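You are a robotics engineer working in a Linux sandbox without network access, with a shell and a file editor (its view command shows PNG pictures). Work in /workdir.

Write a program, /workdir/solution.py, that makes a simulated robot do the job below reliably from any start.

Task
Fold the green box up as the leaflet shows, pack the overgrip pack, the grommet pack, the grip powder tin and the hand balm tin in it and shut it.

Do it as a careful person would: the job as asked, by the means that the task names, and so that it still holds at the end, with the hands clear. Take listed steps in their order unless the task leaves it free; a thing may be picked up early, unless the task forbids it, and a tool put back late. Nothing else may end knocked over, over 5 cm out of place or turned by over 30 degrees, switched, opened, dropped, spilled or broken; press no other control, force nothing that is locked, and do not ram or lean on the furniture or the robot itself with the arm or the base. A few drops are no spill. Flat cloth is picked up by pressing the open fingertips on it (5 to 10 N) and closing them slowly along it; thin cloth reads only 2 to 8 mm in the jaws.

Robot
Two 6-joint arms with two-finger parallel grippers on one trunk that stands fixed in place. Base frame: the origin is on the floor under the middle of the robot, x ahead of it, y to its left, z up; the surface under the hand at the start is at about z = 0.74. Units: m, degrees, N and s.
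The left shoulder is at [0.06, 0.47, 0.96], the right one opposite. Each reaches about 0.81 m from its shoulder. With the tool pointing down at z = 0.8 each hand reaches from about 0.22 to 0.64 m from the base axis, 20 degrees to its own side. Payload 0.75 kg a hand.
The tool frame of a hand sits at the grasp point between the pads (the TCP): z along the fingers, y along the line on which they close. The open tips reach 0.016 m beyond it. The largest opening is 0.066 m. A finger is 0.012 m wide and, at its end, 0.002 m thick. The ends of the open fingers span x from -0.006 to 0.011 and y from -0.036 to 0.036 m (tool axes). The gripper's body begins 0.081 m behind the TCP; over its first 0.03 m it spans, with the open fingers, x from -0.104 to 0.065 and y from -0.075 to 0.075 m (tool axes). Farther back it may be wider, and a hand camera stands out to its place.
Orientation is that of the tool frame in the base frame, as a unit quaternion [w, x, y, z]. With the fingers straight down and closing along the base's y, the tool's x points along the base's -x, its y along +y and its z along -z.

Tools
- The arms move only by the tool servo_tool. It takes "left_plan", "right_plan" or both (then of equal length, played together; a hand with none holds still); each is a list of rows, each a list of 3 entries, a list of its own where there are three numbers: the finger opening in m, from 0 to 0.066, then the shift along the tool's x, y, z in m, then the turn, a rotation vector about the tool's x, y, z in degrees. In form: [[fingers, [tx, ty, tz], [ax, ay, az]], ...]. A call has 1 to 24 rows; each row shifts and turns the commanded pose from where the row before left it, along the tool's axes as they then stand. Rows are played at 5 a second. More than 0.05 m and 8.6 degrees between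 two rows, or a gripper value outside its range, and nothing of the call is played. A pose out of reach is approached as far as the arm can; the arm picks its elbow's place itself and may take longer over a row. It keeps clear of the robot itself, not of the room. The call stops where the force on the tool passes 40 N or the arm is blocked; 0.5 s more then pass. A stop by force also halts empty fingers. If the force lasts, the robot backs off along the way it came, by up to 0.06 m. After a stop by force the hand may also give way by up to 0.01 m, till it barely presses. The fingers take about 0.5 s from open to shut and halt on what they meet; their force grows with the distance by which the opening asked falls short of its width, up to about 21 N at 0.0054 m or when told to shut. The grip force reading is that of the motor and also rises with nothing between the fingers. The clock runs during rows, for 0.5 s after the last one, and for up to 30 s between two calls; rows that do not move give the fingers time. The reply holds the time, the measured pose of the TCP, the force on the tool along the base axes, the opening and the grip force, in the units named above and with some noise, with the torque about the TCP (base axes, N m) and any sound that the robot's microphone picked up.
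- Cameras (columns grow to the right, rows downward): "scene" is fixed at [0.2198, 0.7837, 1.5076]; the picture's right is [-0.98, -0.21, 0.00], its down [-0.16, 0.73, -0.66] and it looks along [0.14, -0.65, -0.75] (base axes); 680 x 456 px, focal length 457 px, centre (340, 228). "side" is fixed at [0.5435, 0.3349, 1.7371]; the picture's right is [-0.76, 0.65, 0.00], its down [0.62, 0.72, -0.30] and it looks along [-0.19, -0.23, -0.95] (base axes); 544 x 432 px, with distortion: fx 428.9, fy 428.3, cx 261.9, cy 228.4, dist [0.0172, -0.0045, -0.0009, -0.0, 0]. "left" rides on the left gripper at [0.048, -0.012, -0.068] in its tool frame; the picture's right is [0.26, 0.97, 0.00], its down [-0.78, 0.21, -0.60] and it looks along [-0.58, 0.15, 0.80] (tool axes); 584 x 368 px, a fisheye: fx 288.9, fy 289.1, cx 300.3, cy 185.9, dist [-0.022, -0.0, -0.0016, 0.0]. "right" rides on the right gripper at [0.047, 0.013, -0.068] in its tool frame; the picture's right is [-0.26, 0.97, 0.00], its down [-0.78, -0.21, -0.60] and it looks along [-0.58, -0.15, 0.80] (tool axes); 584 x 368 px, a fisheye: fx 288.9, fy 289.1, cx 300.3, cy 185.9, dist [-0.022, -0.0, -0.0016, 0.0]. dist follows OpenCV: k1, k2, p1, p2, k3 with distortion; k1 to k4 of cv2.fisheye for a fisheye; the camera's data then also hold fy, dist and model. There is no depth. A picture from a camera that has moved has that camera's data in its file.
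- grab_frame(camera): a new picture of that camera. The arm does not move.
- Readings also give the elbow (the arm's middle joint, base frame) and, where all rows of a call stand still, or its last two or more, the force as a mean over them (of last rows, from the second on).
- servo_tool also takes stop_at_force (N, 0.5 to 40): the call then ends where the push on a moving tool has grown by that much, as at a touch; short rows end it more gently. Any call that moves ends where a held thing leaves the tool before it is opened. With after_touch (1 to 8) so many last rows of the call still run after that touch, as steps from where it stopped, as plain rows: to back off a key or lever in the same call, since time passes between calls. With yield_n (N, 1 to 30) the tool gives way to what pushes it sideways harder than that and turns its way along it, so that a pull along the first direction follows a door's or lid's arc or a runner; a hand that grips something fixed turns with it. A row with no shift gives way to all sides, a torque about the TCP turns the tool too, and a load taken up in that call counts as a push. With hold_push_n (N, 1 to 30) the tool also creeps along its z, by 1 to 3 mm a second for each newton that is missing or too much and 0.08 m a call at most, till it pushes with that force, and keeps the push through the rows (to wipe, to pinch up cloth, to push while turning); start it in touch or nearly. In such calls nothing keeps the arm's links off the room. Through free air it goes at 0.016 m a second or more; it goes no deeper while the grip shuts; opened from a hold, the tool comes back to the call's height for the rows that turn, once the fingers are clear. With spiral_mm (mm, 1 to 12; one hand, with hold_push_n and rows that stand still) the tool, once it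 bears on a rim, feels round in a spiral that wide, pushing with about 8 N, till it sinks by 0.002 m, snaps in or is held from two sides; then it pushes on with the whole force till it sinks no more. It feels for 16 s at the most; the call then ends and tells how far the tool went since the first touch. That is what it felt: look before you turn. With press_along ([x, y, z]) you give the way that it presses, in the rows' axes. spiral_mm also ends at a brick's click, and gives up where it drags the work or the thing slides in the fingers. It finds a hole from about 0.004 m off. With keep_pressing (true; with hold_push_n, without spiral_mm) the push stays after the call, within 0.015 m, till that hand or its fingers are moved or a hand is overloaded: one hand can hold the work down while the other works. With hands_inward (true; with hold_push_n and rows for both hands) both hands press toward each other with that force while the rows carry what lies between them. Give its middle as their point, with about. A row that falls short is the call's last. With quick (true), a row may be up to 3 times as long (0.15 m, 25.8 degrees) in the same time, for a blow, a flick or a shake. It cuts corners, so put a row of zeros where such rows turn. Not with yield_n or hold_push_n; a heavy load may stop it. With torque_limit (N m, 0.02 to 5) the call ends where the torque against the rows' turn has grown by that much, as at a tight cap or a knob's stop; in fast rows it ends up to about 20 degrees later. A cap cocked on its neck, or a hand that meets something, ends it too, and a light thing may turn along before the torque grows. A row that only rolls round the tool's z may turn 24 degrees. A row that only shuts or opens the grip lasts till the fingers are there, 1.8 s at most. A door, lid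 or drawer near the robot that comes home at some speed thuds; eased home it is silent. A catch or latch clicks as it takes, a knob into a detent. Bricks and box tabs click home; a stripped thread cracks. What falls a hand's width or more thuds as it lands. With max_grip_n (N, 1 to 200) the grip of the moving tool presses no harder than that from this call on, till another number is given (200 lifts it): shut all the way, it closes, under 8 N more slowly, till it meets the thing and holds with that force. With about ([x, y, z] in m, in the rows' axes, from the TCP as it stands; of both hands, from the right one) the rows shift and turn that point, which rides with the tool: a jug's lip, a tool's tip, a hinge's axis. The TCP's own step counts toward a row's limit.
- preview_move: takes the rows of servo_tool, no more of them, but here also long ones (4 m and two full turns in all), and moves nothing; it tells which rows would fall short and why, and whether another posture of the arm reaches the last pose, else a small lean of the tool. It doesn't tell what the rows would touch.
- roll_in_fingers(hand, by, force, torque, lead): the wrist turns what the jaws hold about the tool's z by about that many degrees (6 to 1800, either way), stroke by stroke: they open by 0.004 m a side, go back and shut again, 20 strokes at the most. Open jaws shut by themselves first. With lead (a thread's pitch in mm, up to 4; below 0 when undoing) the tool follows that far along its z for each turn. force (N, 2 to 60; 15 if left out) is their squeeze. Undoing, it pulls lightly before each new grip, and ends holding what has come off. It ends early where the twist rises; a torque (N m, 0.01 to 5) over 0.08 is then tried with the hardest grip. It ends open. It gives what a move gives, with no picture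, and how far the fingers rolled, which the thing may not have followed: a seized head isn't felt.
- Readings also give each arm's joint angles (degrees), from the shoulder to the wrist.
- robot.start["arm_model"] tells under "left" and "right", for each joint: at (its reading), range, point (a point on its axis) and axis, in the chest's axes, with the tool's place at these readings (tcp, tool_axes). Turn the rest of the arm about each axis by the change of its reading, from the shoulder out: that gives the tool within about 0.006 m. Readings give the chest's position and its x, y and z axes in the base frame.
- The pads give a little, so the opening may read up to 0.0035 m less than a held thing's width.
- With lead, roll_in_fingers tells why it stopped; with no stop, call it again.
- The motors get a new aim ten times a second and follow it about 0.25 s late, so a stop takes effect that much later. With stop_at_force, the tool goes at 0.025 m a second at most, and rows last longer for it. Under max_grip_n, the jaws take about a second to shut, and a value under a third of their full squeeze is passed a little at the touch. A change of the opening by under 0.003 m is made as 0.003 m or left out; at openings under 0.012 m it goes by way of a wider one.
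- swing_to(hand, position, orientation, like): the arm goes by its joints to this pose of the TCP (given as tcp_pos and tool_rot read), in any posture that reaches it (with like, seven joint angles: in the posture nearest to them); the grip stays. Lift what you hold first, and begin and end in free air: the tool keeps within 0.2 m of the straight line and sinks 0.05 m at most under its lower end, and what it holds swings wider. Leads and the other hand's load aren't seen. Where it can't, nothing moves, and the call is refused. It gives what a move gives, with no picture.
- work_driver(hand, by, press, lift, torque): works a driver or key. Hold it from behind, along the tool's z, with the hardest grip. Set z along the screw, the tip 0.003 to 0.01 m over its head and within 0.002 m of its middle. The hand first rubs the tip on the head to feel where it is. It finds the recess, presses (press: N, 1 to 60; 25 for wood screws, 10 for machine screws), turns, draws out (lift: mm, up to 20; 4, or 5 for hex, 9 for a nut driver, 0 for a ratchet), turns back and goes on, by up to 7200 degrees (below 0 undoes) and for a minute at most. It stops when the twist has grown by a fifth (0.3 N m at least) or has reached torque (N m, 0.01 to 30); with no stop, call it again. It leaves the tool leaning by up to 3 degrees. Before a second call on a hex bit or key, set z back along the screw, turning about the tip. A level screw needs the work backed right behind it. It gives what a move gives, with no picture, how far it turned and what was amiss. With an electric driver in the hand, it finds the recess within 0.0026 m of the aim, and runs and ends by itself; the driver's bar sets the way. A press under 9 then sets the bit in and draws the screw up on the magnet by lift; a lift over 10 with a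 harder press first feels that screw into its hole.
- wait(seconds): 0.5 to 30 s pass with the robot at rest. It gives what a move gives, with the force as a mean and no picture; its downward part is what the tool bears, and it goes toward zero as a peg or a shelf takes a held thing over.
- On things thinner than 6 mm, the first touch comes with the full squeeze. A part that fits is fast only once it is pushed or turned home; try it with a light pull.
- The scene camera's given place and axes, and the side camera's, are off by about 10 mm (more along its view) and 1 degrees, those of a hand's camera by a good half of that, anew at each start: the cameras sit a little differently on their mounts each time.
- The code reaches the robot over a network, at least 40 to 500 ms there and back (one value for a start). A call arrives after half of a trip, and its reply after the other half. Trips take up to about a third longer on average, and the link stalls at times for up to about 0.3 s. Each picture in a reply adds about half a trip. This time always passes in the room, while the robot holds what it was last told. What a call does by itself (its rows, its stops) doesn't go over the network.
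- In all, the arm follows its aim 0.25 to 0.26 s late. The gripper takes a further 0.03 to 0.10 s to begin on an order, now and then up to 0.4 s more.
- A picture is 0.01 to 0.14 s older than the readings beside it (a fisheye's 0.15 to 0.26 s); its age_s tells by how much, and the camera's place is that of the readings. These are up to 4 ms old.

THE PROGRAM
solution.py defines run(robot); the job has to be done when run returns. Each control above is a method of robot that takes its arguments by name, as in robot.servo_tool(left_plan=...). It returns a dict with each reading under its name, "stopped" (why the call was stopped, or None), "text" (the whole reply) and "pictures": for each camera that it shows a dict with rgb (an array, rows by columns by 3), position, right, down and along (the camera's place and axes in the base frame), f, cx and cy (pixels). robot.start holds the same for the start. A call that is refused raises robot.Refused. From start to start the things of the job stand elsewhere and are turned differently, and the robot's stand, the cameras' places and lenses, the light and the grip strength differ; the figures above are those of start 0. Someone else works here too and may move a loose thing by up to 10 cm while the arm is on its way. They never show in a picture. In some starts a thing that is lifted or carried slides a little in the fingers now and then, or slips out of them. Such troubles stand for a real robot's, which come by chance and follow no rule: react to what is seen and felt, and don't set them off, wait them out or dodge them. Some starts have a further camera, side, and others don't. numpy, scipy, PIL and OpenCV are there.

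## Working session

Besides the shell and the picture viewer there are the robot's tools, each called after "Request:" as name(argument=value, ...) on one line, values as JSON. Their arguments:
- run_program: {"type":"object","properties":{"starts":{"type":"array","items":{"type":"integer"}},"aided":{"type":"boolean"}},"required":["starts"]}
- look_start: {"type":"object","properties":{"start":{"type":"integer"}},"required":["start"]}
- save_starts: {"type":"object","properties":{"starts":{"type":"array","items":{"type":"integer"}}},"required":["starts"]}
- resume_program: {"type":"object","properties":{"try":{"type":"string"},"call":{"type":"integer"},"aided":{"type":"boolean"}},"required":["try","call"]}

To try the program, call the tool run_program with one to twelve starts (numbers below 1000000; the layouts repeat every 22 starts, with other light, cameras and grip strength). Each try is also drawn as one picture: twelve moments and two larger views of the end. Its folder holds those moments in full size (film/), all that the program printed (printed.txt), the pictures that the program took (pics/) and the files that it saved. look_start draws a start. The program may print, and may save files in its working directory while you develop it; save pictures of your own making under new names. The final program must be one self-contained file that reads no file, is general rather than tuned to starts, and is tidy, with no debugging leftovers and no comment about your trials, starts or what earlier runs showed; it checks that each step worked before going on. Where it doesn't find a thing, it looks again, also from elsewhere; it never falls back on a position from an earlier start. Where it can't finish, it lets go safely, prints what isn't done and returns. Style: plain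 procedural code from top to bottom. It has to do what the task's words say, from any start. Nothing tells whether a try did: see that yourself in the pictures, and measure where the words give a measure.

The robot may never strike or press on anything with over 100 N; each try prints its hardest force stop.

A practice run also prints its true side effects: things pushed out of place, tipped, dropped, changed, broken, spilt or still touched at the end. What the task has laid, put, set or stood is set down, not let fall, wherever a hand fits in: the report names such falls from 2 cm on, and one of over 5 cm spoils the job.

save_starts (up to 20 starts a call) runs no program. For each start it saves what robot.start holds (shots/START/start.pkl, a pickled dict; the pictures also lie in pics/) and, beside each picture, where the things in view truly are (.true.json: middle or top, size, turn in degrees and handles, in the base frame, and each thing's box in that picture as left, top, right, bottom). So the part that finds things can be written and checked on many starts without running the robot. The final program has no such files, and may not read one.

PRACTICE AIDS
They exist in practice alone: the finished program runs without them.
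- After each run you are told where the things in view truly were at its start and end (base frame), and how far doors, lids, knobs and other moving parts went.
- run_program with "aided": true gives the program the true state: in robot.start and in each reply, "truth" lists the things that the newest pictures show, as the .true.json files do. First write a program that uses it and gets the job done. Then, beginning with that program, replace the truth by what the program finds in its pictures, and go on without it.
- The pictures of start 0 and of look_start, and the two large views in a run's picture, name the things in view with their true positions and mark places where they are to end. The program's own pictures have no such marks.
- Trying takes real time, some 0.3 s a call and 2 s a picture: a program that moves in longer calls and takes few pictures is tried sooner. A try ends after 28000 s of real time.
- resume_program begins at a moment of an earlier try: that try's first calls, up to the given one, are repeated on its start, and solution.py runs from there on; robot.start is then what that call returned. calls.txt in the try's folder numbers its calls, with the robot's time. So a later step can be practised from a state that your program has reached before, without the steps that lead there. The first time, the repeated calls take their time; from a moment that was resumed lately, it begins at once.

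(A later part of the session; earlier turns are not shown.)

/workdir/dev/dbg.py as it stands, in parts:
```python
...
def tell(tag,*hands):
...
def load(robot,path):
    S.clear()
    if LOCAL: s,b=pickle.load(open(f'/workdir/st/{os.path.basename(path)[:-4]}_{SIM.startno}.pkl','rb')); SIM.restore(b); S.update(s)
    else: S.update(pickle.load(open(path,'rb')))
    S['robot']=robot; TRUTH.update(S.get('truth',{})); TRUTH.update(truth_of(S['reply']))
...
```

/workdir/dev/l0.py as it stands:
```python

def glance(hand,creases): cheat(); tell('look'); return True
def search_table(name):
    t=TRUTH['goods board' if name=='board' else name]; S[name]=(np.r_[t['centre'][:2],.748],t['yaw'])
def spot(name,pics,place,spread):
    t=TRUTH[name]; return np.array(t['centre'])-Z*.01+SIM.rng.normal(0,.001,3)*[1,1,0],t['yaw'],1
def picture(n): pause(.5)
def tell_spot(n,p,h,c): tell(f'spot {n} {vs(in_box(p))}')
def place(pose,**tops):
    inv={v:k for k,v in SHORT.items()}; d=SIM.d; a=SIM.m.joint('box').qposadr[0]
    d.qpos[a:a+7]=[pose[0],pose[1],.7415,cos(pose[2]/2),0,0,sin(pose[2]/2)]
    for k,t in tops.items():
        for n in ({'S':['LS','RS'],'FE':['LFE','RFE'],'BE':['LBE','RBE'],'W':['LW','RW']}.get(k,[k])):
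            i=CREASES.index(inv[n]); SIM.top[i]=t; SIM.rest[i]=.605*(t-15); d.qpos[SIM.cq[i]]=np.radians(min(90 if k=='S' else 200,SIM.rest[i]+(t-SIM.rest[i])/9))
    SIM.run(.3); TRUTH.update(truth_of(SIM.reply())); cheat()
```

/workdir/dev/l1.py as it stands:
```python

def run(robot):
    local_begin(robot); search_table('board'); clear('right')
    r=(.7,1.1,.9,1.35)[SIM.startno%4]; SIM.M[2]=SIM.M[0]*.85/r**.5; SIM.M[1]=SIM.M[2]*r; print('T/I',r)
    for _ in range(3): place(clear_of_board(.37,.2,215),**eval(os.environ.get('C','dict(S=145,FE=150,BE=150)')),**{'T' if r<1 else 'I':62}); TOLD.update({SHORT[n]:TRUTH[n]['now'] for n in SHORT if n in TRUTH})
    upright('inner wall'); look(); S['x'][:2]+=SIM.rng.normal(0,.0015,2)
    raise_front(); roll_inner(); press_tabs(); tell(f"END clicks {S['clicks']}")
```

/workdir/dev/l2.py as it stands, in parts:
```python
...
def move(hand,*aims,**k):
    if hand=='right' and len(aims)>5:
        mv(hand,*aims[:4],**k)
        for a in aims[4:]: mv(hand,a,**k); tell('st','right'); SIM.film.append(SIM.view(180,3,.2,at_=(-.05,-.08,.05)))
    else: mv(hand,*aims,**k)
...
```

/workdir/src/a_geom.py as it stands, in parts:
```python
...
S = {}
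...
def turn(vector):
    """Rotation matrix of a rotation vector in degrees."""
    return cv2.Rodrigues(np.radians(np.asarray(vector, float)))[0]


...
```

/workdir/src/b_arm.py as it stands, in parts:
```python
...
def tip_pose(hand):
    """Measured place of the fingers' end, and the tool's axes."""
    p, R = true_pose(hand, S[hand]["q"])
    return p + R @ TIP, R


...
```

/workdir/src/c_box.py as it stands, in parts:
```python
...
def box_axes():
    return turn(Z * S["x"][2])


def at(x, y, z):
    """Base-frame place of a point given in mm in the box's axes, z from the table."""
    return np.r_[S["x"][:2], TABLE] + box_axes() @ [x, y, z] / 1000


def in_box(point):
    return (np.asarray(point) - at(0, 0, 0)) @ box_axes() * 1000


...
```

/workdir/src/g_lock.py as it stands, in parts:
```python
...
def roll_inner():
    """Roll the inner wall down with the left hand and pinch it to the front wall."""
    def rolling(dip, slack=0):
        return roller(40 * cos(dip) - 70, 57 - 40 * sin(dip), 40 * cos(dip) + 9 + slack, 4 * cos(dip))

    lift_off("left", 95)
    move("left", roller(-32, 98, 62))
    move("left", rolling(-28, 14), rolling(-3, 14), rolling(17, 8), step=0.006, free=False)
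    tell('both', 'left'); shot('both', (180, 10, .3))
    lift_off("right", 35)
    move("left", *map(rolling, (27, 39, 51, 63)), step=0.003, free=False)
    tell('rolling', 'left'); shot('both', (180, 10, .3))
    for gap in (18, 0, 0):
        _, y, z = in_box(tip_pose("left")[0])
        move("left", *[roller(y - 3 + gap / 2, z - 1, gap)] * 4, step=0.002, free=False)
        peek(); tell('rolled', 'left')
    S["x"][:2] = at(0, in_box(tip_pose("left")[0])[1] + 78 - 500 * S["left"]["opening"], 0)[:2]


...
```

```bash
cd /workdir && ./lg 051_start1; ls runs/051_start1/film runs/051_start1/pics | head -30; python - <<'E'
import pickle
for r in ('051_start1','050_start1','050_start2','045_start0'):
    L=pickle.load(open(f'/workdir/runs/{r}/log.pkl','rb'))
    out=[]
    for e in (L if r in('051_start1',) else L[-4:] if '050' in r else L[8:22]):
        T={t['name'].replace('green box ',''):t for t in e.get('truth') or []}
        if all(k in T for k in('front wall','wall top','inner wall')): out.append('%d:%.1f/%.1f/%.1f'%(e['call'],*[T[k]['now'] for k in('front wall','wall top','inner wall')]))
    print(r,' '.join(out))
E
```

```text
[368] roof: F=91 T=61 I=16 LS=86 RS=85 LFE=95 LBE=86 RFE=96 RBE=87 x=358 y=215 yaw=-9 |r miss -1,1,-1 g0/26 F 0,-11,8  [371] both: T=78 I=29 LS=88 RS=88 |l miss -1,-1,2 g55/0 F 3,-4,9  [373] rolling: T=98 I=55 LS=90 RS=90 LFE=91 RFE=91 y=213 |l miss 2,-1,2 g26/3 F -12,9,6  [375] rolled: F=89 T=96 I=64 LFE=90 RFE=90 |l miss 1,1,1 g20/20 F -9,6,5  [377] rolled: T=92 I=69 |l miss 1,2,1 g20/30 F -12,11,6  [379] rolled: T=90 I=73 |l miss 1,1,1 g19/28 F -14,12,5  [381] press 20: T=88 I=75 |r miss 2,-3,-1 g0/26 F -0,-14,21 |l miss 1,4,3 g18/27 F -14,13,12  [382] press 24: |r miss 3,-3,-1 g0/26 F -1,-11,23 |l miss 1,4,4 g18/26 F -18,17,13  [383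] press 27: |r miss 3,-3,-1 g0/26 F 1,-6,26 |l miss 2,4,5 g18/25 F -19,15,15  [384] press 30: I=77 |r miss 3,-3,-1 g0/25 F -2,-16,30 |l miss 2,3,5 g18/25 F -12,11,18  [385] press 33: T=87 y=211 |r miss 3,-3,-1 g0/26 F 1,-4,32 |l miss 2,3,6 g18/25 F -10,10,18  
runs/051_start1/film:
00_0s.png
01_44s.png
02_67s.png
03_113s.png
04_159s.png
05_236s.png
06_298s.png
07_419s.png
08_583s.png
09_757s.png
10_799s.png
11_818s.png

runs/051_start1/pics:
410_left.json
410_left.png
426_scene.json
426_scene.png
428_scene.json
428_scene.png
430_scene.json
430_scene.png
051_start1 364:0.0/30.2/7.9 365:0.0/30.2/7.9 366:64.2/49.9/13.9 367:90.7/61.1/16.3 368:90.7/61.1/16.3 369:90.7/61.2/16.3 370:90.7/61.2/16.3 371:90.7/77.9/28.9 372:90.6/79.0/28.9 373:90.4/97.5/54.7 374:88.9/96.1/64.1 375:88.9/96.0/64.2 376:88.9/92.5/69.0 377:88.9/92.4/69.2 378:88.8/90.0/72.7 379:88.8/89.9/72.8 380:88.8/89.0/74.2 381:88.8/88.2/75.4 382:88.8/87.8/76.0 383:88.8/87.5/76.5 384:88.8/87.2/76.9 385:88.8/87.0/77.3 386:88.8/85.9/78.8 387:88.8/85.3/79.6
050_start1 369:90.6/58.0/16.0 370:88.5/79.2/19.2 371:88.5/80.3/19.2 372:88.9/96.9/63.0
050_start2 460:91.9/13.5/67.6 461:91.2/13.1/91.9 462:91.0/12.8/95.5 463:89.6/16.7/116.1
045_start0 345:90.6/16.7/67.5 346:90.5/16.8/93.4 347:89.8/16.1/95.9 348:89.7/40.9/118.7 349:90.5/57.2/121.0 350:90.0/70.3/109.7 351:89.6/80.2/100.2 352:89.6/80.3/100.1 353:89.7/80.3/100.1 354:89.6/80.3/100.1 355:89.6/80.3/100.1 356:89.6/80.3/100.2 357:89.6/78.9/100.2 358:89.6/78.9/100.2
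```

```bash
cd /workdir && python - <<'E'
s=open('src/g_lock.py').read()
a=s.index('    for gap in (18, 0, 0)'); b=s.index('    S["x"][:2] = at(0, in_box(tip_pose("left")[0])[1] + 78')
s=s[:a]+'''    tip, axes = tip_pose("left")
    tip = tip - box_axes() @ [0, 0.006, 0.003]
    for _ in range(3):
        move("left", *[(tip, turn(box_axes()[:, 0] * tilt) @ axes, 0, 0 * Z) for tilt in (-4, *range(-4, 15, 2), *range(12, -9, -2), 0)],
             step=0.002, free=False)
        tell('rolled', 'left')
        if S["left"]["opening"] < 0.0105:
            break
'''+s[b:]
open('src/g_lock.py','w').write(s)
E
P="dict(mu=.65)" ./par dev/l0.py,dev/l1.py 4 1 2 3 6| grep -v  -e 'press [3]' -e upright -e look -e released -e '^sim' -e '^---' | ./flt 130
```

```text
T/I 0.7
[18] roof: F=90 T=67 I=6 LFE=95 RFE=95 |r miss 1,-1,-2 g-2/15 |floor/L1:23 floor/L-1:4 I/R-1:6 
[21] both: F=87 T=93 I=15 LS=90 RS=90 LFE=91 RFE=91 |l miss -2,-1,-0 g55/0 |I/L1:7 
[23] rolling: F=89 T=96 I=54 LFE=90 RFE=90 y=260 |l miss -1,-2,2 g28/3 |I/L1:8 F/L-1:3 
[25] rolled: T=91 I=71 |l miss 2,2,5 g19/24 |I/L1:27 F/L-1:23 floor/tab:22 
[27] rolled: T=90 I=74 |l miss 2,1,6 g18/24 |I/L1:30 F/L-1:22 floor/tab:28 
[29] rolled: T=87 I=77 |l miss 3,1,8 g17/24 |I/L1:29 F/L-1:23 floor/tab:25 
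[31] press 20: x=372 |r miss 2,-1,-2 g-3/13 |l miss 2,4,4 g17/24 |I/L1:31 F/L-1:21 floor/tab:53 
[32] press 24: |r miss 2,-1,-2 g-3/12 |l miss 2,4,5 g17/24 |I/L1:34 F/L-1:21 floor/tab:59 
[33] press 27: |r miss 2,-1,-2 g-3/12 |l miss 2,4,5 g17/24 |I/L1:33 F/L-1:22 floor/tab:56 
[37] END clicks 0: T=84 I=84 
T/I 1.1
[18] roof: F=90 T=14 I=73 LFE=91 RFE=91 |r miss 2,-2,-1 g-2/15 |floor/L1:22 floor/L-1:4 I/R-1:6 
[21] both: I=99 |l miss -1,-1,-1 g55/0 |I/L1:4 
[23] rolling: T=17 I=131 |l miss -0,2,3 g28/4 |I/L1:11 F/L-1:1 
[25] rolled: T=41 LS=88 |l miss -0,-2,2 g12/21 |I/L1:23 F/L-1:25 
[27] rolled: T=47 I=133 RS=88 LBE=88 RBE=87 y=206 |l miss -1,0,-1 g8/21 |I/L1:15 F/L-1:17 
[29] press 20: F=79 T=43 I=139 LFE=99 LBE=86 RFE=92 RBE=85 x=368 y=211 |r miss 2,-2,-0 g-3/13 |l miss -1,0,-2 g14/21 |L1/RFE:22 F/
[30] press 24: |r miss 2,-2,-0 g-3/13 |l miss -1,0,-2 g14/21 |L1/RFE:22 F/L-1:22 I/R-1:28 F/I:29 F/tab:69 RFE/tab:7 
[31] press 27: |r miss 2,-2,-0 g-3/13 |l miss -1,0,-1 g14/21 |L1/RFE:24 F/L-1:22 I/R-1:31 F/I:29 F/tab:69 RFE/tab:8 
[35] END clicks 0: 
T/I 0.9
[18] roof: F=91 T=64 I=11 LFE=95 RFE=95 |r miss 2,-2,-3 g-2/15 |floor/L1:23 floor/L-1:5 I/R-1:8 
[21] both: F=89 T=80 I=30 LS=88 RS=89 LFE=94 RFE=94 |l miss -2,-0,-0 g55/0 |I/L1:4 
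[23] rolling: T=93 I=59 LS=90 RS=90 LFE=90 RFE=90 y=289 |l miss 1,0,1 g27/1 |I/L1:5 
[25] rolled: T=67 I=113 x=372 y=292 |l miss 0,-1,4 g9/20 |I/L1:22 F/L-1:22 
[27] press 20: F=90 T=91 I=89 |r miss 1,-0,-2 g-3/13 |l miss 0,1,0 g10/6 |I/L1:6 F/L-1:6 [['heard: click, click']]
[29] END clicks 2: 
T/I 1.35
[18] roof: F=90 T=12 I=78 LFE=90 RFE=90 |r miss 3,-2,-2 g-2/15 |floor/L1:22 floor/L-1:4 I/R-1:6 
[21] both: I=101 |l miss -0,-2,1 g55/0 |I/L1:3 
[23] rolling: T=16 I=132 |l miss -0,2,2 g28/3 |I/L1:10 F/L-1:2 
[25] rolled: T=41 I=140 LS=88 RS=88 LBE=88 RBE=87 x=367 y=206 |l miss -2,-1,-1 g6/23 |I/L1:55 F/L-1:52 
[27] press 20: F=79 T=38 I=144 LS=86 LFE=100 RFE=92 x=366 y=209 |r miss 1,-0,0 g-3/13 |l miss -4,-1,2 g14/23 |L1/RFE:24 F/L-1:23 I
[28] press 24: |r miss 2,-1,-0 g-3/13 |l miss -3,-2,3 g15/23 |L1/RFE:26 F/L-1:22 I/R-1:17 LFE/R-1:11 F/I:29 F/tab:65 RFE/tab:22 
[29] press 27: |r miss 2,-1,-0 g-3/12 |l miss -4,-2,3 g15/23 |L1/RFE:25 F/L-1:24 I/R-1:19 LFE/R-1:12 F/I:28 F/tab:64 RFE/tab:19 
[31] STOP: force 
ERROR force
T/I 0.9
[18] roof: F=91 T=63 I=10 LFE=95 RFE=95 |r miss 1,-3,-2 g-2/16 |floor/L1:17 I/R-1:9 
[21] both: F=87 T=77 I=31 LS=87 RS=88 LFE=92 RFE=91 |l miss -1,-2,2 g55/0 |I/L1:5 
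[23] rolling: F=89 T=90 I=60 LS=89 RS=89 LFE=90 RFE=90 |l miss 0,-0,3 g27/1 |I/L1:6 
[25] rolled: F=90 T=72 I=108 x=371 |l miss 1,-1,5 g9/19 |I/L1:20 F/L-1:22 
[27] press 20: T=91 I=89 |r miss -1,-2,-2 g-2/14 |l miss 1,-0,2 g10/6 |I/L1:6 F/L-1:7 [['heard: click, click']]
[29] END clicks 2: 
```

```bash
cd /workdir && wc -l src/*.py && cat src/g_lock.py && cat mk
```

```text
   86 src/a_geom.py
  211 src/b_arm.py
  102 src/c_box.py
  316 src/d_see.py
  171 src/e_util.py
  241 src/f_fold.py
  112 src/g_lock.py
  100 src/h_pack.py
   82 src/i_shut.py
   26 src/j_main.py
 1447 total
# ---------------------------------------------------------------- the front wall

def on_panel(panel, x, reach, *angles, off=3.5):
    """Place, in the box's axes, of a point on a panel's outside when the creases that lead to it stand so."""
    state, name = S["x"].copy(), panel
    for value in angles[::-1]:
        state[INDEX[name]], name = value, PANELS[name][0]
    origin, axes = panel_frames(state)[panel]
    crease = PANELS[panel][1][1]
    return in_box(origin + axes @ [x, crease + reach * np.sign(crease), -off] / 1000)


def prod(point, push=(0, 0, 0), gap=0, aside=-10):
    """The aim of the right hand that reaches in from the front, one finger above the other."""
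    span = np.linalg.norm((at(*point) - SHOULDER["right"])[:2])
    pitch = np.interp(span, (0.5, 0.6, 0.66, 0.74), (27, 36, 44, 57))
    return finger(point, attitude(bearing("right", at(*point)) + aside, pitch, 0, -90), -1, gap, push)


def stand_by():
    """Hold the right hand ready before the box, out of the left one's way."""
    fly("right", (np.array([0.33, -0.17, TABLE + 0.13]), attitude(65, 20), OPEN, 0 * Z), 110)


def raise_front():
    """Pin the floor, and plough the front wall up with the right hand until the inner wall lies level under it."""
    def plough(wall, inner, reach, force):
        push = force * np.array([0, sin(wall + inner), cos(wall + inner)])
        return prod(on_panel("inner wall", -56, reach, wall, 9, inner), push)

    land("left", finger((0, 25, 3.5), tool(0, -20), 0, 0, -20 * Z))
    fly("right", prod((-56, -195, 12)), 70)
    stages = ((0, 7, 36, 0), (3, 44, 15, 2), (20, 48, 11, 3), (38, 48, 11, 3), (56, 48, 11, 3), (74, 48, 13, 3),
              (87, 55, 18, 3), (92, 75, 22, 5))
    move("right", *[plough(*stage) for stage in stages], step=0.006, free=False)
    pause(2)
    tell('roof', 'right'); shot('both', (180, 10, .3))


def roller(y, z, gap, force=0):
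    """The left hand's aim astride the front wall, with its inner fingertip at a place."""
    return finger((52, y, z), tool(-5, 0), 1, gap, -force * Z)


def roll_inner():
    """Roll the inner wall down with the left hand and pinch it to the front wall."""
    def rolling(dip, slack=0):
        return roller(40 * cos(dip) - 70, 57 - 40 * sin(dip), 40 * cos(dip) + 9 + slack, 4 * cos(dip))

    lift_off("left", 95)
    move("left", roller(-32, 98, 62))
    move("left", rolling(-28, 14), rolling(-3, 14), rolling(17, 8), step=0.006, free=False)
    tell('both', 'left'); shot('both', (180, 10, .3))
    lift_off("right", 35)
    move("left", *map(rolling, (27, 39, 51, 63)), step=0.003, free=False)
    tell('rolling', 'left'); shot('both', (180, 10, .3))
    tip, axes = tip_pose("left")
    tip = tip - box_axes() @ [0, 0.006, 0.003]
    for _ in range(3):
        move("left", *[(tip, turn(box_axes()[:, 0] * tilt) @ axes, 0, 0 * Z) for tilt in (-4, *range(-4, 15, 2), *range(12, -9, -2), 0)],
             step=0.002, free=False)
        tell('rolled', 'left')
        if S["left"]["opening"] < 0.0105:
            break
    S["x"][:2] = at(0, in_box(tip_pose("left")[0])[1] + 78 - 500 * S["left"]["opening"], 0)[:2]


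def press_tabs():
    """Press on the wall's fold with the right hand until the tabs click into the floor."""
    height = in_box(tip_pose("left")[0])[2]
    for force in (20, 24, 27, 30, 33):
        if S["clicks"] >= 2:
            break
        if force == 20:
            move("right", prod((-50, -61, 80)), prod((-50, -61, 64)), step=0.008)
        play({"right": track_through("right", [prod((-50, -61, 56), (0, force / 5, -force))] * 4, 0.002),
              "left": track_through("left", [roller(-69, height - 0.2 * force, 8, 4)], 0.001)}, free=False)
        tell(f'press {force}', 'right', 'left')
    move("right", raised(S["right"]["aim"], 6), raised(S["right"]["aim"], 24), step=0.004, free=False)
    move("right", prod((-56, -110, 105)))


def tow_front():
    """Draw the box by its front wall to where the right hand packs it."""
    move("left", *[roller(-73, 16, 0)] * 2, free=False)
    stand_by()
    drag("left", clear_of_board(0.36, 0.11, 92))
    move("left", roller(-45, 18, 56), roller(-45, 18, 56), roller(-45, 75, 56), step=0.015)


def lock_front():
    fold("inner wall", 41)
    for sx in FLANK:
        square_side(sx, 82)
    tow("left side", 0.37)
    save('inner')
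    lock2()


def lock2():
    S["clicks"] = 0
    raise_front()
    roll_inner()
    press_tabs()
    if S["clicks"] < 2:
        raise RuntimeError("the front wall does not lock")
    tow_front()
    for crease, value in LOCKED.items():
        forget(INDEX[crease], 0.3, value)
    look(over=(0, 0))


#!/bin/bash
# mk [run state step] ; UNTIL=step
cat src/*.py dev/dbg.py dev/main.py $EXTRA > solution.py
if [ -n "$1" ]; then echo "FROM=('$1','$2','$3')"; else echo "FROM=None"; fi >> solution.py
echo "UNTIL='$UNTIL'; run=quiet(run)" >> solution.py
python -m py_compile solution.py
```

```bash
cd /workdir && cat src/a_geom.py src/b_arm.py src/c_box.py
```

```text
import re
from contextlib import contextmanager, suppress

import cv2
import numpy as np
from scipy.ndimage import gaussian_filter1d

X, Y, Z = np.eye(3)
TABLE = 0.74
HANDS = ("left", "right")
OPEN = 0.066
DOWN = np.diag([-1.0, 1.0, -1.0])

# What the program knows at the moment: readings, commands and estimates.
S = {}


# ---------------------------------------------------------------- geometry

def turn(vector):
    """Rotation matrix of a rotation vector in degrees."""
    return cv2.Rodrigues(np.radians(np.asarray(vector, float)))[0]


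def turn_of(R):
    """Rotation vector, in degrees, of a rotation matrix."""
    skew = np.array([R[2, 1] - R[1, 2], R[0, 2] - R[2, 0], R[1, 0] - R[0, 1]]) / 2
    if np.trace(R) > 2.999999:
        return np.degrees(skew)
    return np.degrees(cv2.Rodrigues(R)[0].ravel())


def unit(v):
    v = np.asarray(v, float)
    return v / (np.linalg.norm(v, axis=-1, keepdims=True) + 1e-12)


def sin(angle):
    return np.sin(np.radians(angle))


def cos(angle):
    return np.cos(np.radians(angle))


def atan(y, x):
    return np.degrees(np.arctan2(y, x))


def wrap(angle, period=360.0):
    return (angle + period / 2) % period - period / 2


def given_pose(pic):
    """The camera's place and axes as the picture states them."""
    u, _, vt = np.linalg.svd(np.array([pic["right"], pic["down"], pic["along"]], float).T)
    return np.array(pic["position"], float), u @ vt


def project(pic, pose, points):
    """Pixels at which a camera at this pose sees the points."""
    x, y, z = np.moveaxis((np.asarray(points) - pose[0]) @ pose[1], -1, 0)
    k = pic.get("dist")
    if pic.get("model") == "fisheye":
        r = np.hypot(x, y) + 1e-12
        t = np.arctan2(r, z)
        t2 = np.minimum(t, 1.5) ** 2
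        scale = t * (1 + t2 * (k[0] + t2 * (k[1] + t2 * (k[2] + t2 * k[3])))) / r
        u, v = x * scale, y * scale
    else:
        u, v = x / np.maximum(z, 1e-4), y / np.maximum(z, 1e-4)
        if k is not None:
            r2 = np.minimum(u * u + v * v, 2.0)
            scale = 1 + r2 * (k[0] + r2 * (k[1] + r2 * k[4]))
            du = 2 * k[2] * u * v + k[3] * (r2 + 2 * u * u)
            dv = 2 * k[3] * u * v + k[2] * (r2 + 2 * v * v)
            u, v = u * scale + du * (r2 < 2), v * scale + dv * (r2 < 2)
    return np.stack([pic["cx"] + pic["f"] * u, pic["cy"] + pic.get("fy", pic["f"]) * v], -1)


def sample(image, pixels):
    """The image's values at a grid of pixel positions; black outside it."""
    at = np.clip(pixels, -9, 9999).astype(np.float32)
    return cv2.remap(image, at[..., 0], at[..., 1], cv2.INTER_LINEAR)


# ---------------------------------------------------------------- the arms

SHOULDER = {"left": np.array([0.06, 0.47, 0.96]), "right": np.array([0.06, -0.47, 0.96])}
UPPER, FORE, WRIST, CRANK = 0.3058, 0.300, 0.1997, 11.22
TIP = np.array([0.004, 0.0, 0.0153])          # middle of the shut fingers' end, tool axes
STICK = np.array([0.17, 0.28, 0.42, 0.1, 0.155, 0.165])    # degrees a joint trails by friction
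RUB = np.array([0.0, 0.092, 0.0, 0.0, 0.0, 0.0])           # and more, per N m of weight
SAG = np.array([0.0, 0.16, 0.089, 0.67, 0.36, 0.0])        # degrees per N m of weight
GIVE = np.array([0.37, 0.24, 0.19, 0.5, 0.43, 1.5])         # degrees per N m of push


class Setback(RuntimeError):
    """A step went wrong in a way that another attempt may mend."""


def joint_frames(q):
    """Elbow and wrist (from the shoulder), the joints' axes, and the tool's axes."""
    waist = turn(Z * q[0])
    fore = waist @ turn(Y * (q[1] + q[2]))
    roll = fore @ turn(Z * q[3])
    R = roll @ turn(Y * q[4]) @ turn(Z * q[5])
    elbow = waist @ [sin(q[1] + CRANK), 0, cos(q[1] + CRANK)] * UPPER
    axes = np.array([Z, waist[:, 1], waist[:, 1], fore[:, 2], roll[:, 1], R[:, 2]])
    return elbow, elbow + fore[:, 2] * FORE, axes, R


def forward(hand, q):
    _, wrist, _, R = joint_frames(q)
    return SHOULDER[hand] + wrist + R[:, 2] * WRIST, R


def inverse(hand, p, R):
    """Joint angles for a tool pose; beyond reach the elbow's angle runs out of its range."""
    wrist = p - WRIST * R[:, 2] - SHOULDER[hand]
    span = np.linalg.norm(wrist)
    d = min(span, UPPER + FORE - 1e-4)
    heading, slope = atan(wrist[1], wrist[0]), atan(np.hypot(*wrist[:2]), wrist[2])
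    a = np.degrees(np.arccos((UPPER ** 2 + d * d - FORE ** 2) / (2 * UPPER * d)))
    b = np.degrees(np.arccos((FORE ** 2 + d * d - UPPER ** 2) / (2 * FORE * d)))
    W = (turn(Z * heading) @ turn(Y * (slope + b))).T @ R
    return np.array([heading, slope - a - CRANK, a + b + CRANK - 1000 * (span - d),
                     atan(W[1, 2], W[0, 2]), atan(np.hypot(*W[:2, 2]), W[2, 2]), atan(W[2, 1], -W[2, 0])])


def jacobian(q):
    """Tool shift (m) and turn (degrees) for one degree of each joint."""
    elbow, wrist, axes, R = joint_frames(q)
    levers = wrist + R[:, 2] * WRIST - np.array([0 * Z, 0 * Z, elbow, wrist, wrist, wrist])
    return np.vstack([np.radians(np.cross(axes, levers).T), axes.T])


def weight_on(q):
    """Rough torque of the arm's own weight on each joint."""
    elbow, wrist, axes, R = joint_frames(q)
    hand = 0.85 * R @ [-0.01, 0, 0.085]
    fore = hand + 1.27 * (wrist - elbow)
    whole = fore + 2.13 * elbow
    return (np.cross([whole, whole, fore, hand, hand, hand], -9.81 * Z) * axes).sum(1)


def true_pose(hand, q, x=None):
    """Where the tool really is at these joint readings, by the calibration."""
    c = (S["x"] if x is None else x)[PART[hand]]
    p, R = forward(hand, q + c[:6] + c[6:12] * weight_on(q))
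    stand = turn(c[15:18])
    return SHOULDER[hand] + stand @ (p - SHOULDER[hand]) + c[12:15], stand @ R


def joints_for(hand, p, R):
    """The joint readings at which the tool really is at this pose."""
    c = S["x"][PART[hand]]
    stand = turn(c[15:18])
    q = inverse(hand, SHOULDER[hand] + stand.T @ (p - c[12:15] - SHOULDER[hand]), stand.T @ R)
    return q - c[:6] - c[6:12] * weight_on(q)


def room(hand, aim):
    """Degrees by which an aim stays inside the comfortable range of the joints."""
    tip, axes, _, push = aim
    q = joints_for(hand, tip - axes @ TIP, axes)
    q = q + GIVE * np.degrees(jacobian(q)[:3].T @ push)
    return min(68 - q[1], q[2] - 23, 170 - q[2], q[4] - 8, 121 - q[4], 110 - abs(q[3]), 168 - abs(q[5]))


def take_readings(reply):
    S["reply"] = reply
    S["clicks"] = S.get("clicks", 0) + "".join(re.findall(r"heard:.*", reply["text"])).count("click")
    for hand, side in zip(HANDS, (-1, 1)):
        q = np.delete(reply[hand + "_joint angles"], 2) * np.array([side, 1, 1, side, 1, side])
        J = jacobian(q)[:3] * 400
        miss = (reply[hand + "_tcp_pos"] - forward(hand, q)[0]) * 400
        S[hand]["q"] = q + np.linalg.solve(J.T @ J + np.eye(6), J.T @ miss)
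        S[hand]["opening"] = reply[hand + "_opening"]


def tip_pose(hand):
    """Measured place of the fingers' end, and the tool's axes."""
    p, R = true_pose(hand, S[hand]["q"])
    return p + R @ TIP, R


def restart_command(hand, rise, doubt):
    """Take the measured pose, raised a little, as the commanded one."""
    arm = S[hand]
    p, R = forward(hand, arm["q"])
    arm["command"] = (p + rise * Z, R)
    arm["doubt"] = np.diag([doubt] * 3 + [100 * doubt] * 3) ** 2
    arm["aim"] = (*tip_pose(hand), arm["aim"][2] if "aim" in arm else OPEN, np.zeros(3))
    arm["aim_q"] = arm["q"]
    arm["lead"] = np.zeros(6)


def trim_command(hand):
    """Learn from a free move where the commanded pose really stands."""
    arm = S[hand]
    J = jacobian(arm["q"])
    noise = J @ np.diag([0.05, 0.08, 0.08, 0.1, 0.1, 0.1]) ** 2 @ J.T + np.diag([7e-4] * 3 + [0.2] * 3) ** 2
    doubt = arm["doubt"] + np.diag([2e-4] * 3 + [0.02] * 3) ** 2
    (p, R), (p0, R0) = forward(hand, arm["q"]), forward(hand, arm["aim_q"])
    miss = np.r_[p - p0, turn_of(R @ R0.T)]
    noise *= max(1.0, miss @ np.linalg.solve(doubt + noise, miss) / 12)
    gain = doubt @ np.linalg.inv(doubt + noise)
    shift = gain @ miss
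    arm["doubt"] = doubt - gain @ doubt
    arm["command"] = (arm["command"][0] + shift[:3], turn(shift[3:]) @ arm["command"][1])


def swing(hand, tip, axes):
    """Swing an arm through free air to a pose, after which its command is known exactly."""
    p = np.asarray(tip) - axes @ TIP
    spin = turn_of(axes)
    half = np.linalg.norm(spin) / 2
    take_readings(S["robot"].swing_to(hand=hand, position=p.tolist(), orientation=[cos(half), *unit(spin) * sin(half)]))
    restart_command(hand, 0.0, 0.0005)
    S[hand]["command"] = (p, turn(spin))


def between(a, b, t):
    """The aim (tip, axes, opening, push) a part t of the way from a to b."""
    return (a[0] + t * (b[0] - a[0]), a[1] @ turn(t * turn_of(a[1].T @ b[1])),
            a[2] + t * (b[2] - a[2]), a[3] + t * (b[3] - a[3]))


def row_for(hand, aim):
    """The servo row that takes the hand to an aim, ahead of friction, sag and the wanted push."""
    arm = S[hand]
    tip, axes, opening, push = aim
    q = joints_for(hand, tip - axes @ TIP, axes)
    torque = np.degrees(jacobian(q)[:3].T @ push)
    growth = np.degrees(jacobian(q)[:3].T @ (push - arm["aim"][3]))
    arm["lead"] = np.clip(arm["lead"] + (q - arm["aim_q"] + 0.2 * GIVE * growth) / 0.08, -1, 1)
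    weight = weight_on(q) + [0, 1.2, 0, 0, 0, 0]
    friction = STICK + RUB * np.maximum(0, weight - 0.8 * torque)
    p, R = forward(hand, q + friction * arm["lead"] - SAG * weight + GIVE * torque)
    p0, R0 = arm["command"]
    shift, spin = R0.T @ (p - p0), turn_of(R0.T @ R)
    shift /= max(1.0, np.linalg.norm(shift) / 0.049)
    spin /= max(1.0, np.linalg.norm(spin) / 8.5)
    arm["doubt"] = arm["doubt"] + np.linalg.norm(shift) * np.diag([0.004] * 3 + [0.3] * 3) ** 2
    arm.update(command=(p0 + R0 @ shift, R0 @ turn(spin)), aim=aim, aim_q=q)
    return [float(np.clip(opening, 0, OPEN)), shift.tolist(), spin.tolist()]


def play(tracks, free=True, **options):
    """Take the hands through their aims, one a row."""
    for hand, track in tracks.items():
        if min(room(hand, aim) for aim in track) < -3:
            tell_reach(hand, track)
            raise Setback(f"the {hand} hand does not reach")
    first, count = 0, max(map(len, tracks.values()))
    while first < count:
        rows = range(first, min(count, first + 24))
        plans = {hand + "_plan": [row_for(hand, track[min(i, len(track) - 1)]) for i in rows]
                 for hand, track in tracks.items()}
        take_readings(S["robot"].servo_tool(**plans, **options))
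        stopped = S["reply"]["stopped"] or "out of reach" * ("out of reach" in S["reply"]["text"])
        first += 24
        if stopped:
            parted = re.search(r"row (\d+).*held thing", stopped)
            for hand in tracks:
                restart_command(hand, 0.006 if parted else 0.0, 0.006)
            tell('STOP')
            if not parted:
                raise Setback(stopped)
            first = rows[0] + int(parted[1])
        if any(S[hand]["opening"] < S[hand].get("load", 0) - 0.008 for hand in tracks):
            raise Setback("the load has slipped out")
    if free:
        for hand in tracks:
            trim_command(hand)


def track_through(hand, aims, step):
    """Rows' aims along straight lines through the given ones; what an aim leaves out stays."""
    last, track = S[hand]["aim"], []
    for aim in aims:
        aim = tuple(old if new is None else np.asarray(new, float)
                    for old, new in zip(last, (*aim, None, None, None)))
        count = int(max(np.linalg.norm(aim[0] - last[0]) / step,
                        np.linalg.norm(turn_of(last[1].T @ aim[1])) / 7)) + 1
        track += [between(last, aim, (i + 1) / count) for i in range(count)]
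        last = aim
    return track


def move(hand, *aims, step=0.025, free=True, **options):
    """Move one hand through aims: (tip, axes, opening, push)."""
    track = track_through(hand, aims, step)
    play({hand: track + track[-1:]}, free, **options)


# ---------------------------------------------------------------- the box

# The flat blank in mm: x across it, y from the front wall to the lid, the floor's middle at 0.
# A panel: its parent, a point on its crease, the crease's axis, and its outline (anticlockwise).
def both_sides(half):
    return half + [(-x, y) for x, y in half[::-1]]


def mirrored(outline, sx, sy):
    return [(sx * x, sy * y) for x, y in outline[::sx * sy]]


SIDE = [(86.5, -73.3), (139.7, -73.3), (139.7, 73.3), (86.5, 73.3)]
EAR = [(137.8, 73.3), (137.8, 113), (128.3, 133.2), (89.5, 133.2), (89.5, 73.3)]
WING = [(82.5, 135.7), (94, 139.6), (104.4, 148.6), (112.9, 159.4), (120.3, 171.8), (127.2, 186),
        (127.2, 249), (82.5, 266.2)]
PANELS = {
    "floor": (None, (0, 0), Z, both_sides([(86.5, -76.5), (86.5, 76.5)])),
    "front wall": ("floor", (0, -76.5), -X, both_sides([(86, -129.5), (86, -76.5)])),
    "wall top": ("front wall", (0, -129.5), -X, both_sides([(83.7, -136.3), (83.7, -129.5)])),
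    "inner wall": ("wall top", (0, -136.3), -X, both_sides([(81, -188.3), (83.7, -136.3)])),
    "back wall": ("floor", (0, 76.5), X, both_sides([(86, 76.5), (86, 129.4)])),
    "lid": ("back wall", (0, 129.4), X, both_sides([(82.5, 129.4), (82.5, 272.5)])),
    "lid flap": ("lid", (0, 272.5), X, both_sides([(77.4, 272.5), (65.7, 317.6)])),
}
for flank, sx in (("left", -1), ("right", 1)):
    PANELS[flank + " side"] = ("floor", (86.5 * sx, 0), -sx * Y, mirrored(SIDE, sx, 1))
    PANELS[flank + " front ear"] = (flank + " side", (0, -73.3), -X, mirrored(EAR, sx, -1))
    PANELS[flank + " back ear"] = (flank + " side", (0, 73.3), X, mirrored(EAR, sx, 1))
    PANELS[flank + " lid wing"] = ("lid", (82.5 * sx, 0), -sx * Y, mirrored(WING, sx, 1))
CREASES = list(PANELS)[1:]
CARD = 0.003
FLANK = {-1: "left", 1: "right"}
LOCKED = {"front wall": 90, "wall top": 79, "inner wall": 100, "left side": 89, "right side": 89,
          "left front ear": 90, "right front ear": 90}
SHUT = {"back wall": 88, "lid": 94, "lid flap": 85, "left lid wing": 92, "right lid wing": 92,
        "left back ear": 90, "right back ear": 90}

# The loose things' sizes and the goods' places in the box, in mm; the hue, its spread and the least saturation.
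SIZE = {"overgrip pack": (56, 40, 21), "grommet pack": (47, 35, 20), "grip powder tin": (44, 44, 20),
        "hand balm tin": (40, 40, 20), "board": (150, 240, 8)}
SLOT = {"overgrip pack": (-30, 30), "grommet pack": (30, 28), "grip powder tin": (-30, -27), "hand balm tin": (30, -25)}
TINT = {"overgrip pack": (260, 26, 0.3), "grommet pack": (208, 17, 0.3), "grip powder tin": (54, 13, 0.55)}

# The estimate S["x"], with covariance S["P"]: the box's x, y and heading, its creases' angles, for
# each arm its joints' offsets and give, its stand and its camera's mount, and the fixed cameras.
PART = {"box": slice(0, 3), "creases": slice(3, 17), "left": slice(17, 41), "right": slice(41, 65),
        "scene": slice(65, 71), "side": slice(71, 77), "jitter": slice(77, 83)}
INDEX = {name: 3 + i for i, name in enumerate(CREASES)}
ARM_DOUBT = ([1.5] * 6 + [1e-4, 0.04, 0.08, 0.3, 0.3, 1e-4] + [0.004] * 3 + [0.4] * 3
             + [0.005] * 3 + [0.4] * 3)
CAMERA_DOUBT = [0.012] * 3 + [1.0] * 3
JITTER = [0.0005] * 3 + [0.1] * 3


def box_axes():
    return turn(Z * S["x"][2])


def at(x, y, z):
    """Base-frame place of a point given in mm in the box's axes, z from the table."""
    return np.r_[S["x"][:2], TABLE] + box_axes() @ [x, y, z] / 1000


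def in_box(point):
    return (np.asarray(point) - at(0, 0, 0)) @ box_axes() * 1000


def angle(crease):
    return S["x"][INDEX[crease]]


def locked(crease):
    return crease in LOCKED and angle("wall top") > 60


def panel_frames(x):
    """For each panel the (origin, axes) that take points of the flat blank to the base frame."""
    frames = {"floor": (np.array([x[0], x[1], TABLE + CARD / 2]), turn(Z * x[2]))}
    for name in CREASES:
        parent, point, axis, _ = PANELS[name]
        origin, R = frames[parent]
        pivot = np.r_[point, 0] / 1000
        folded = R @ turn(axis * x[INDEX[name]])
        frames[name] = (origin + R @ pivot - folded @ pivot, folded)
    return frames


def loosen(index, doubt):
    """Admit that parts of the estimate may have changed a little."""
    index = np.arange(len(S["x"]))[index]
    S["P"][index, index] += np.square(doubt)


def forget(index, doubt, value=None):
    """Begin anew with parts of the estimate."""
    S["P"][index], S["P"][:, index] = 0, 0
    loosen(index, doubt)
    if value is not None:
        S["x"][index] = value
```

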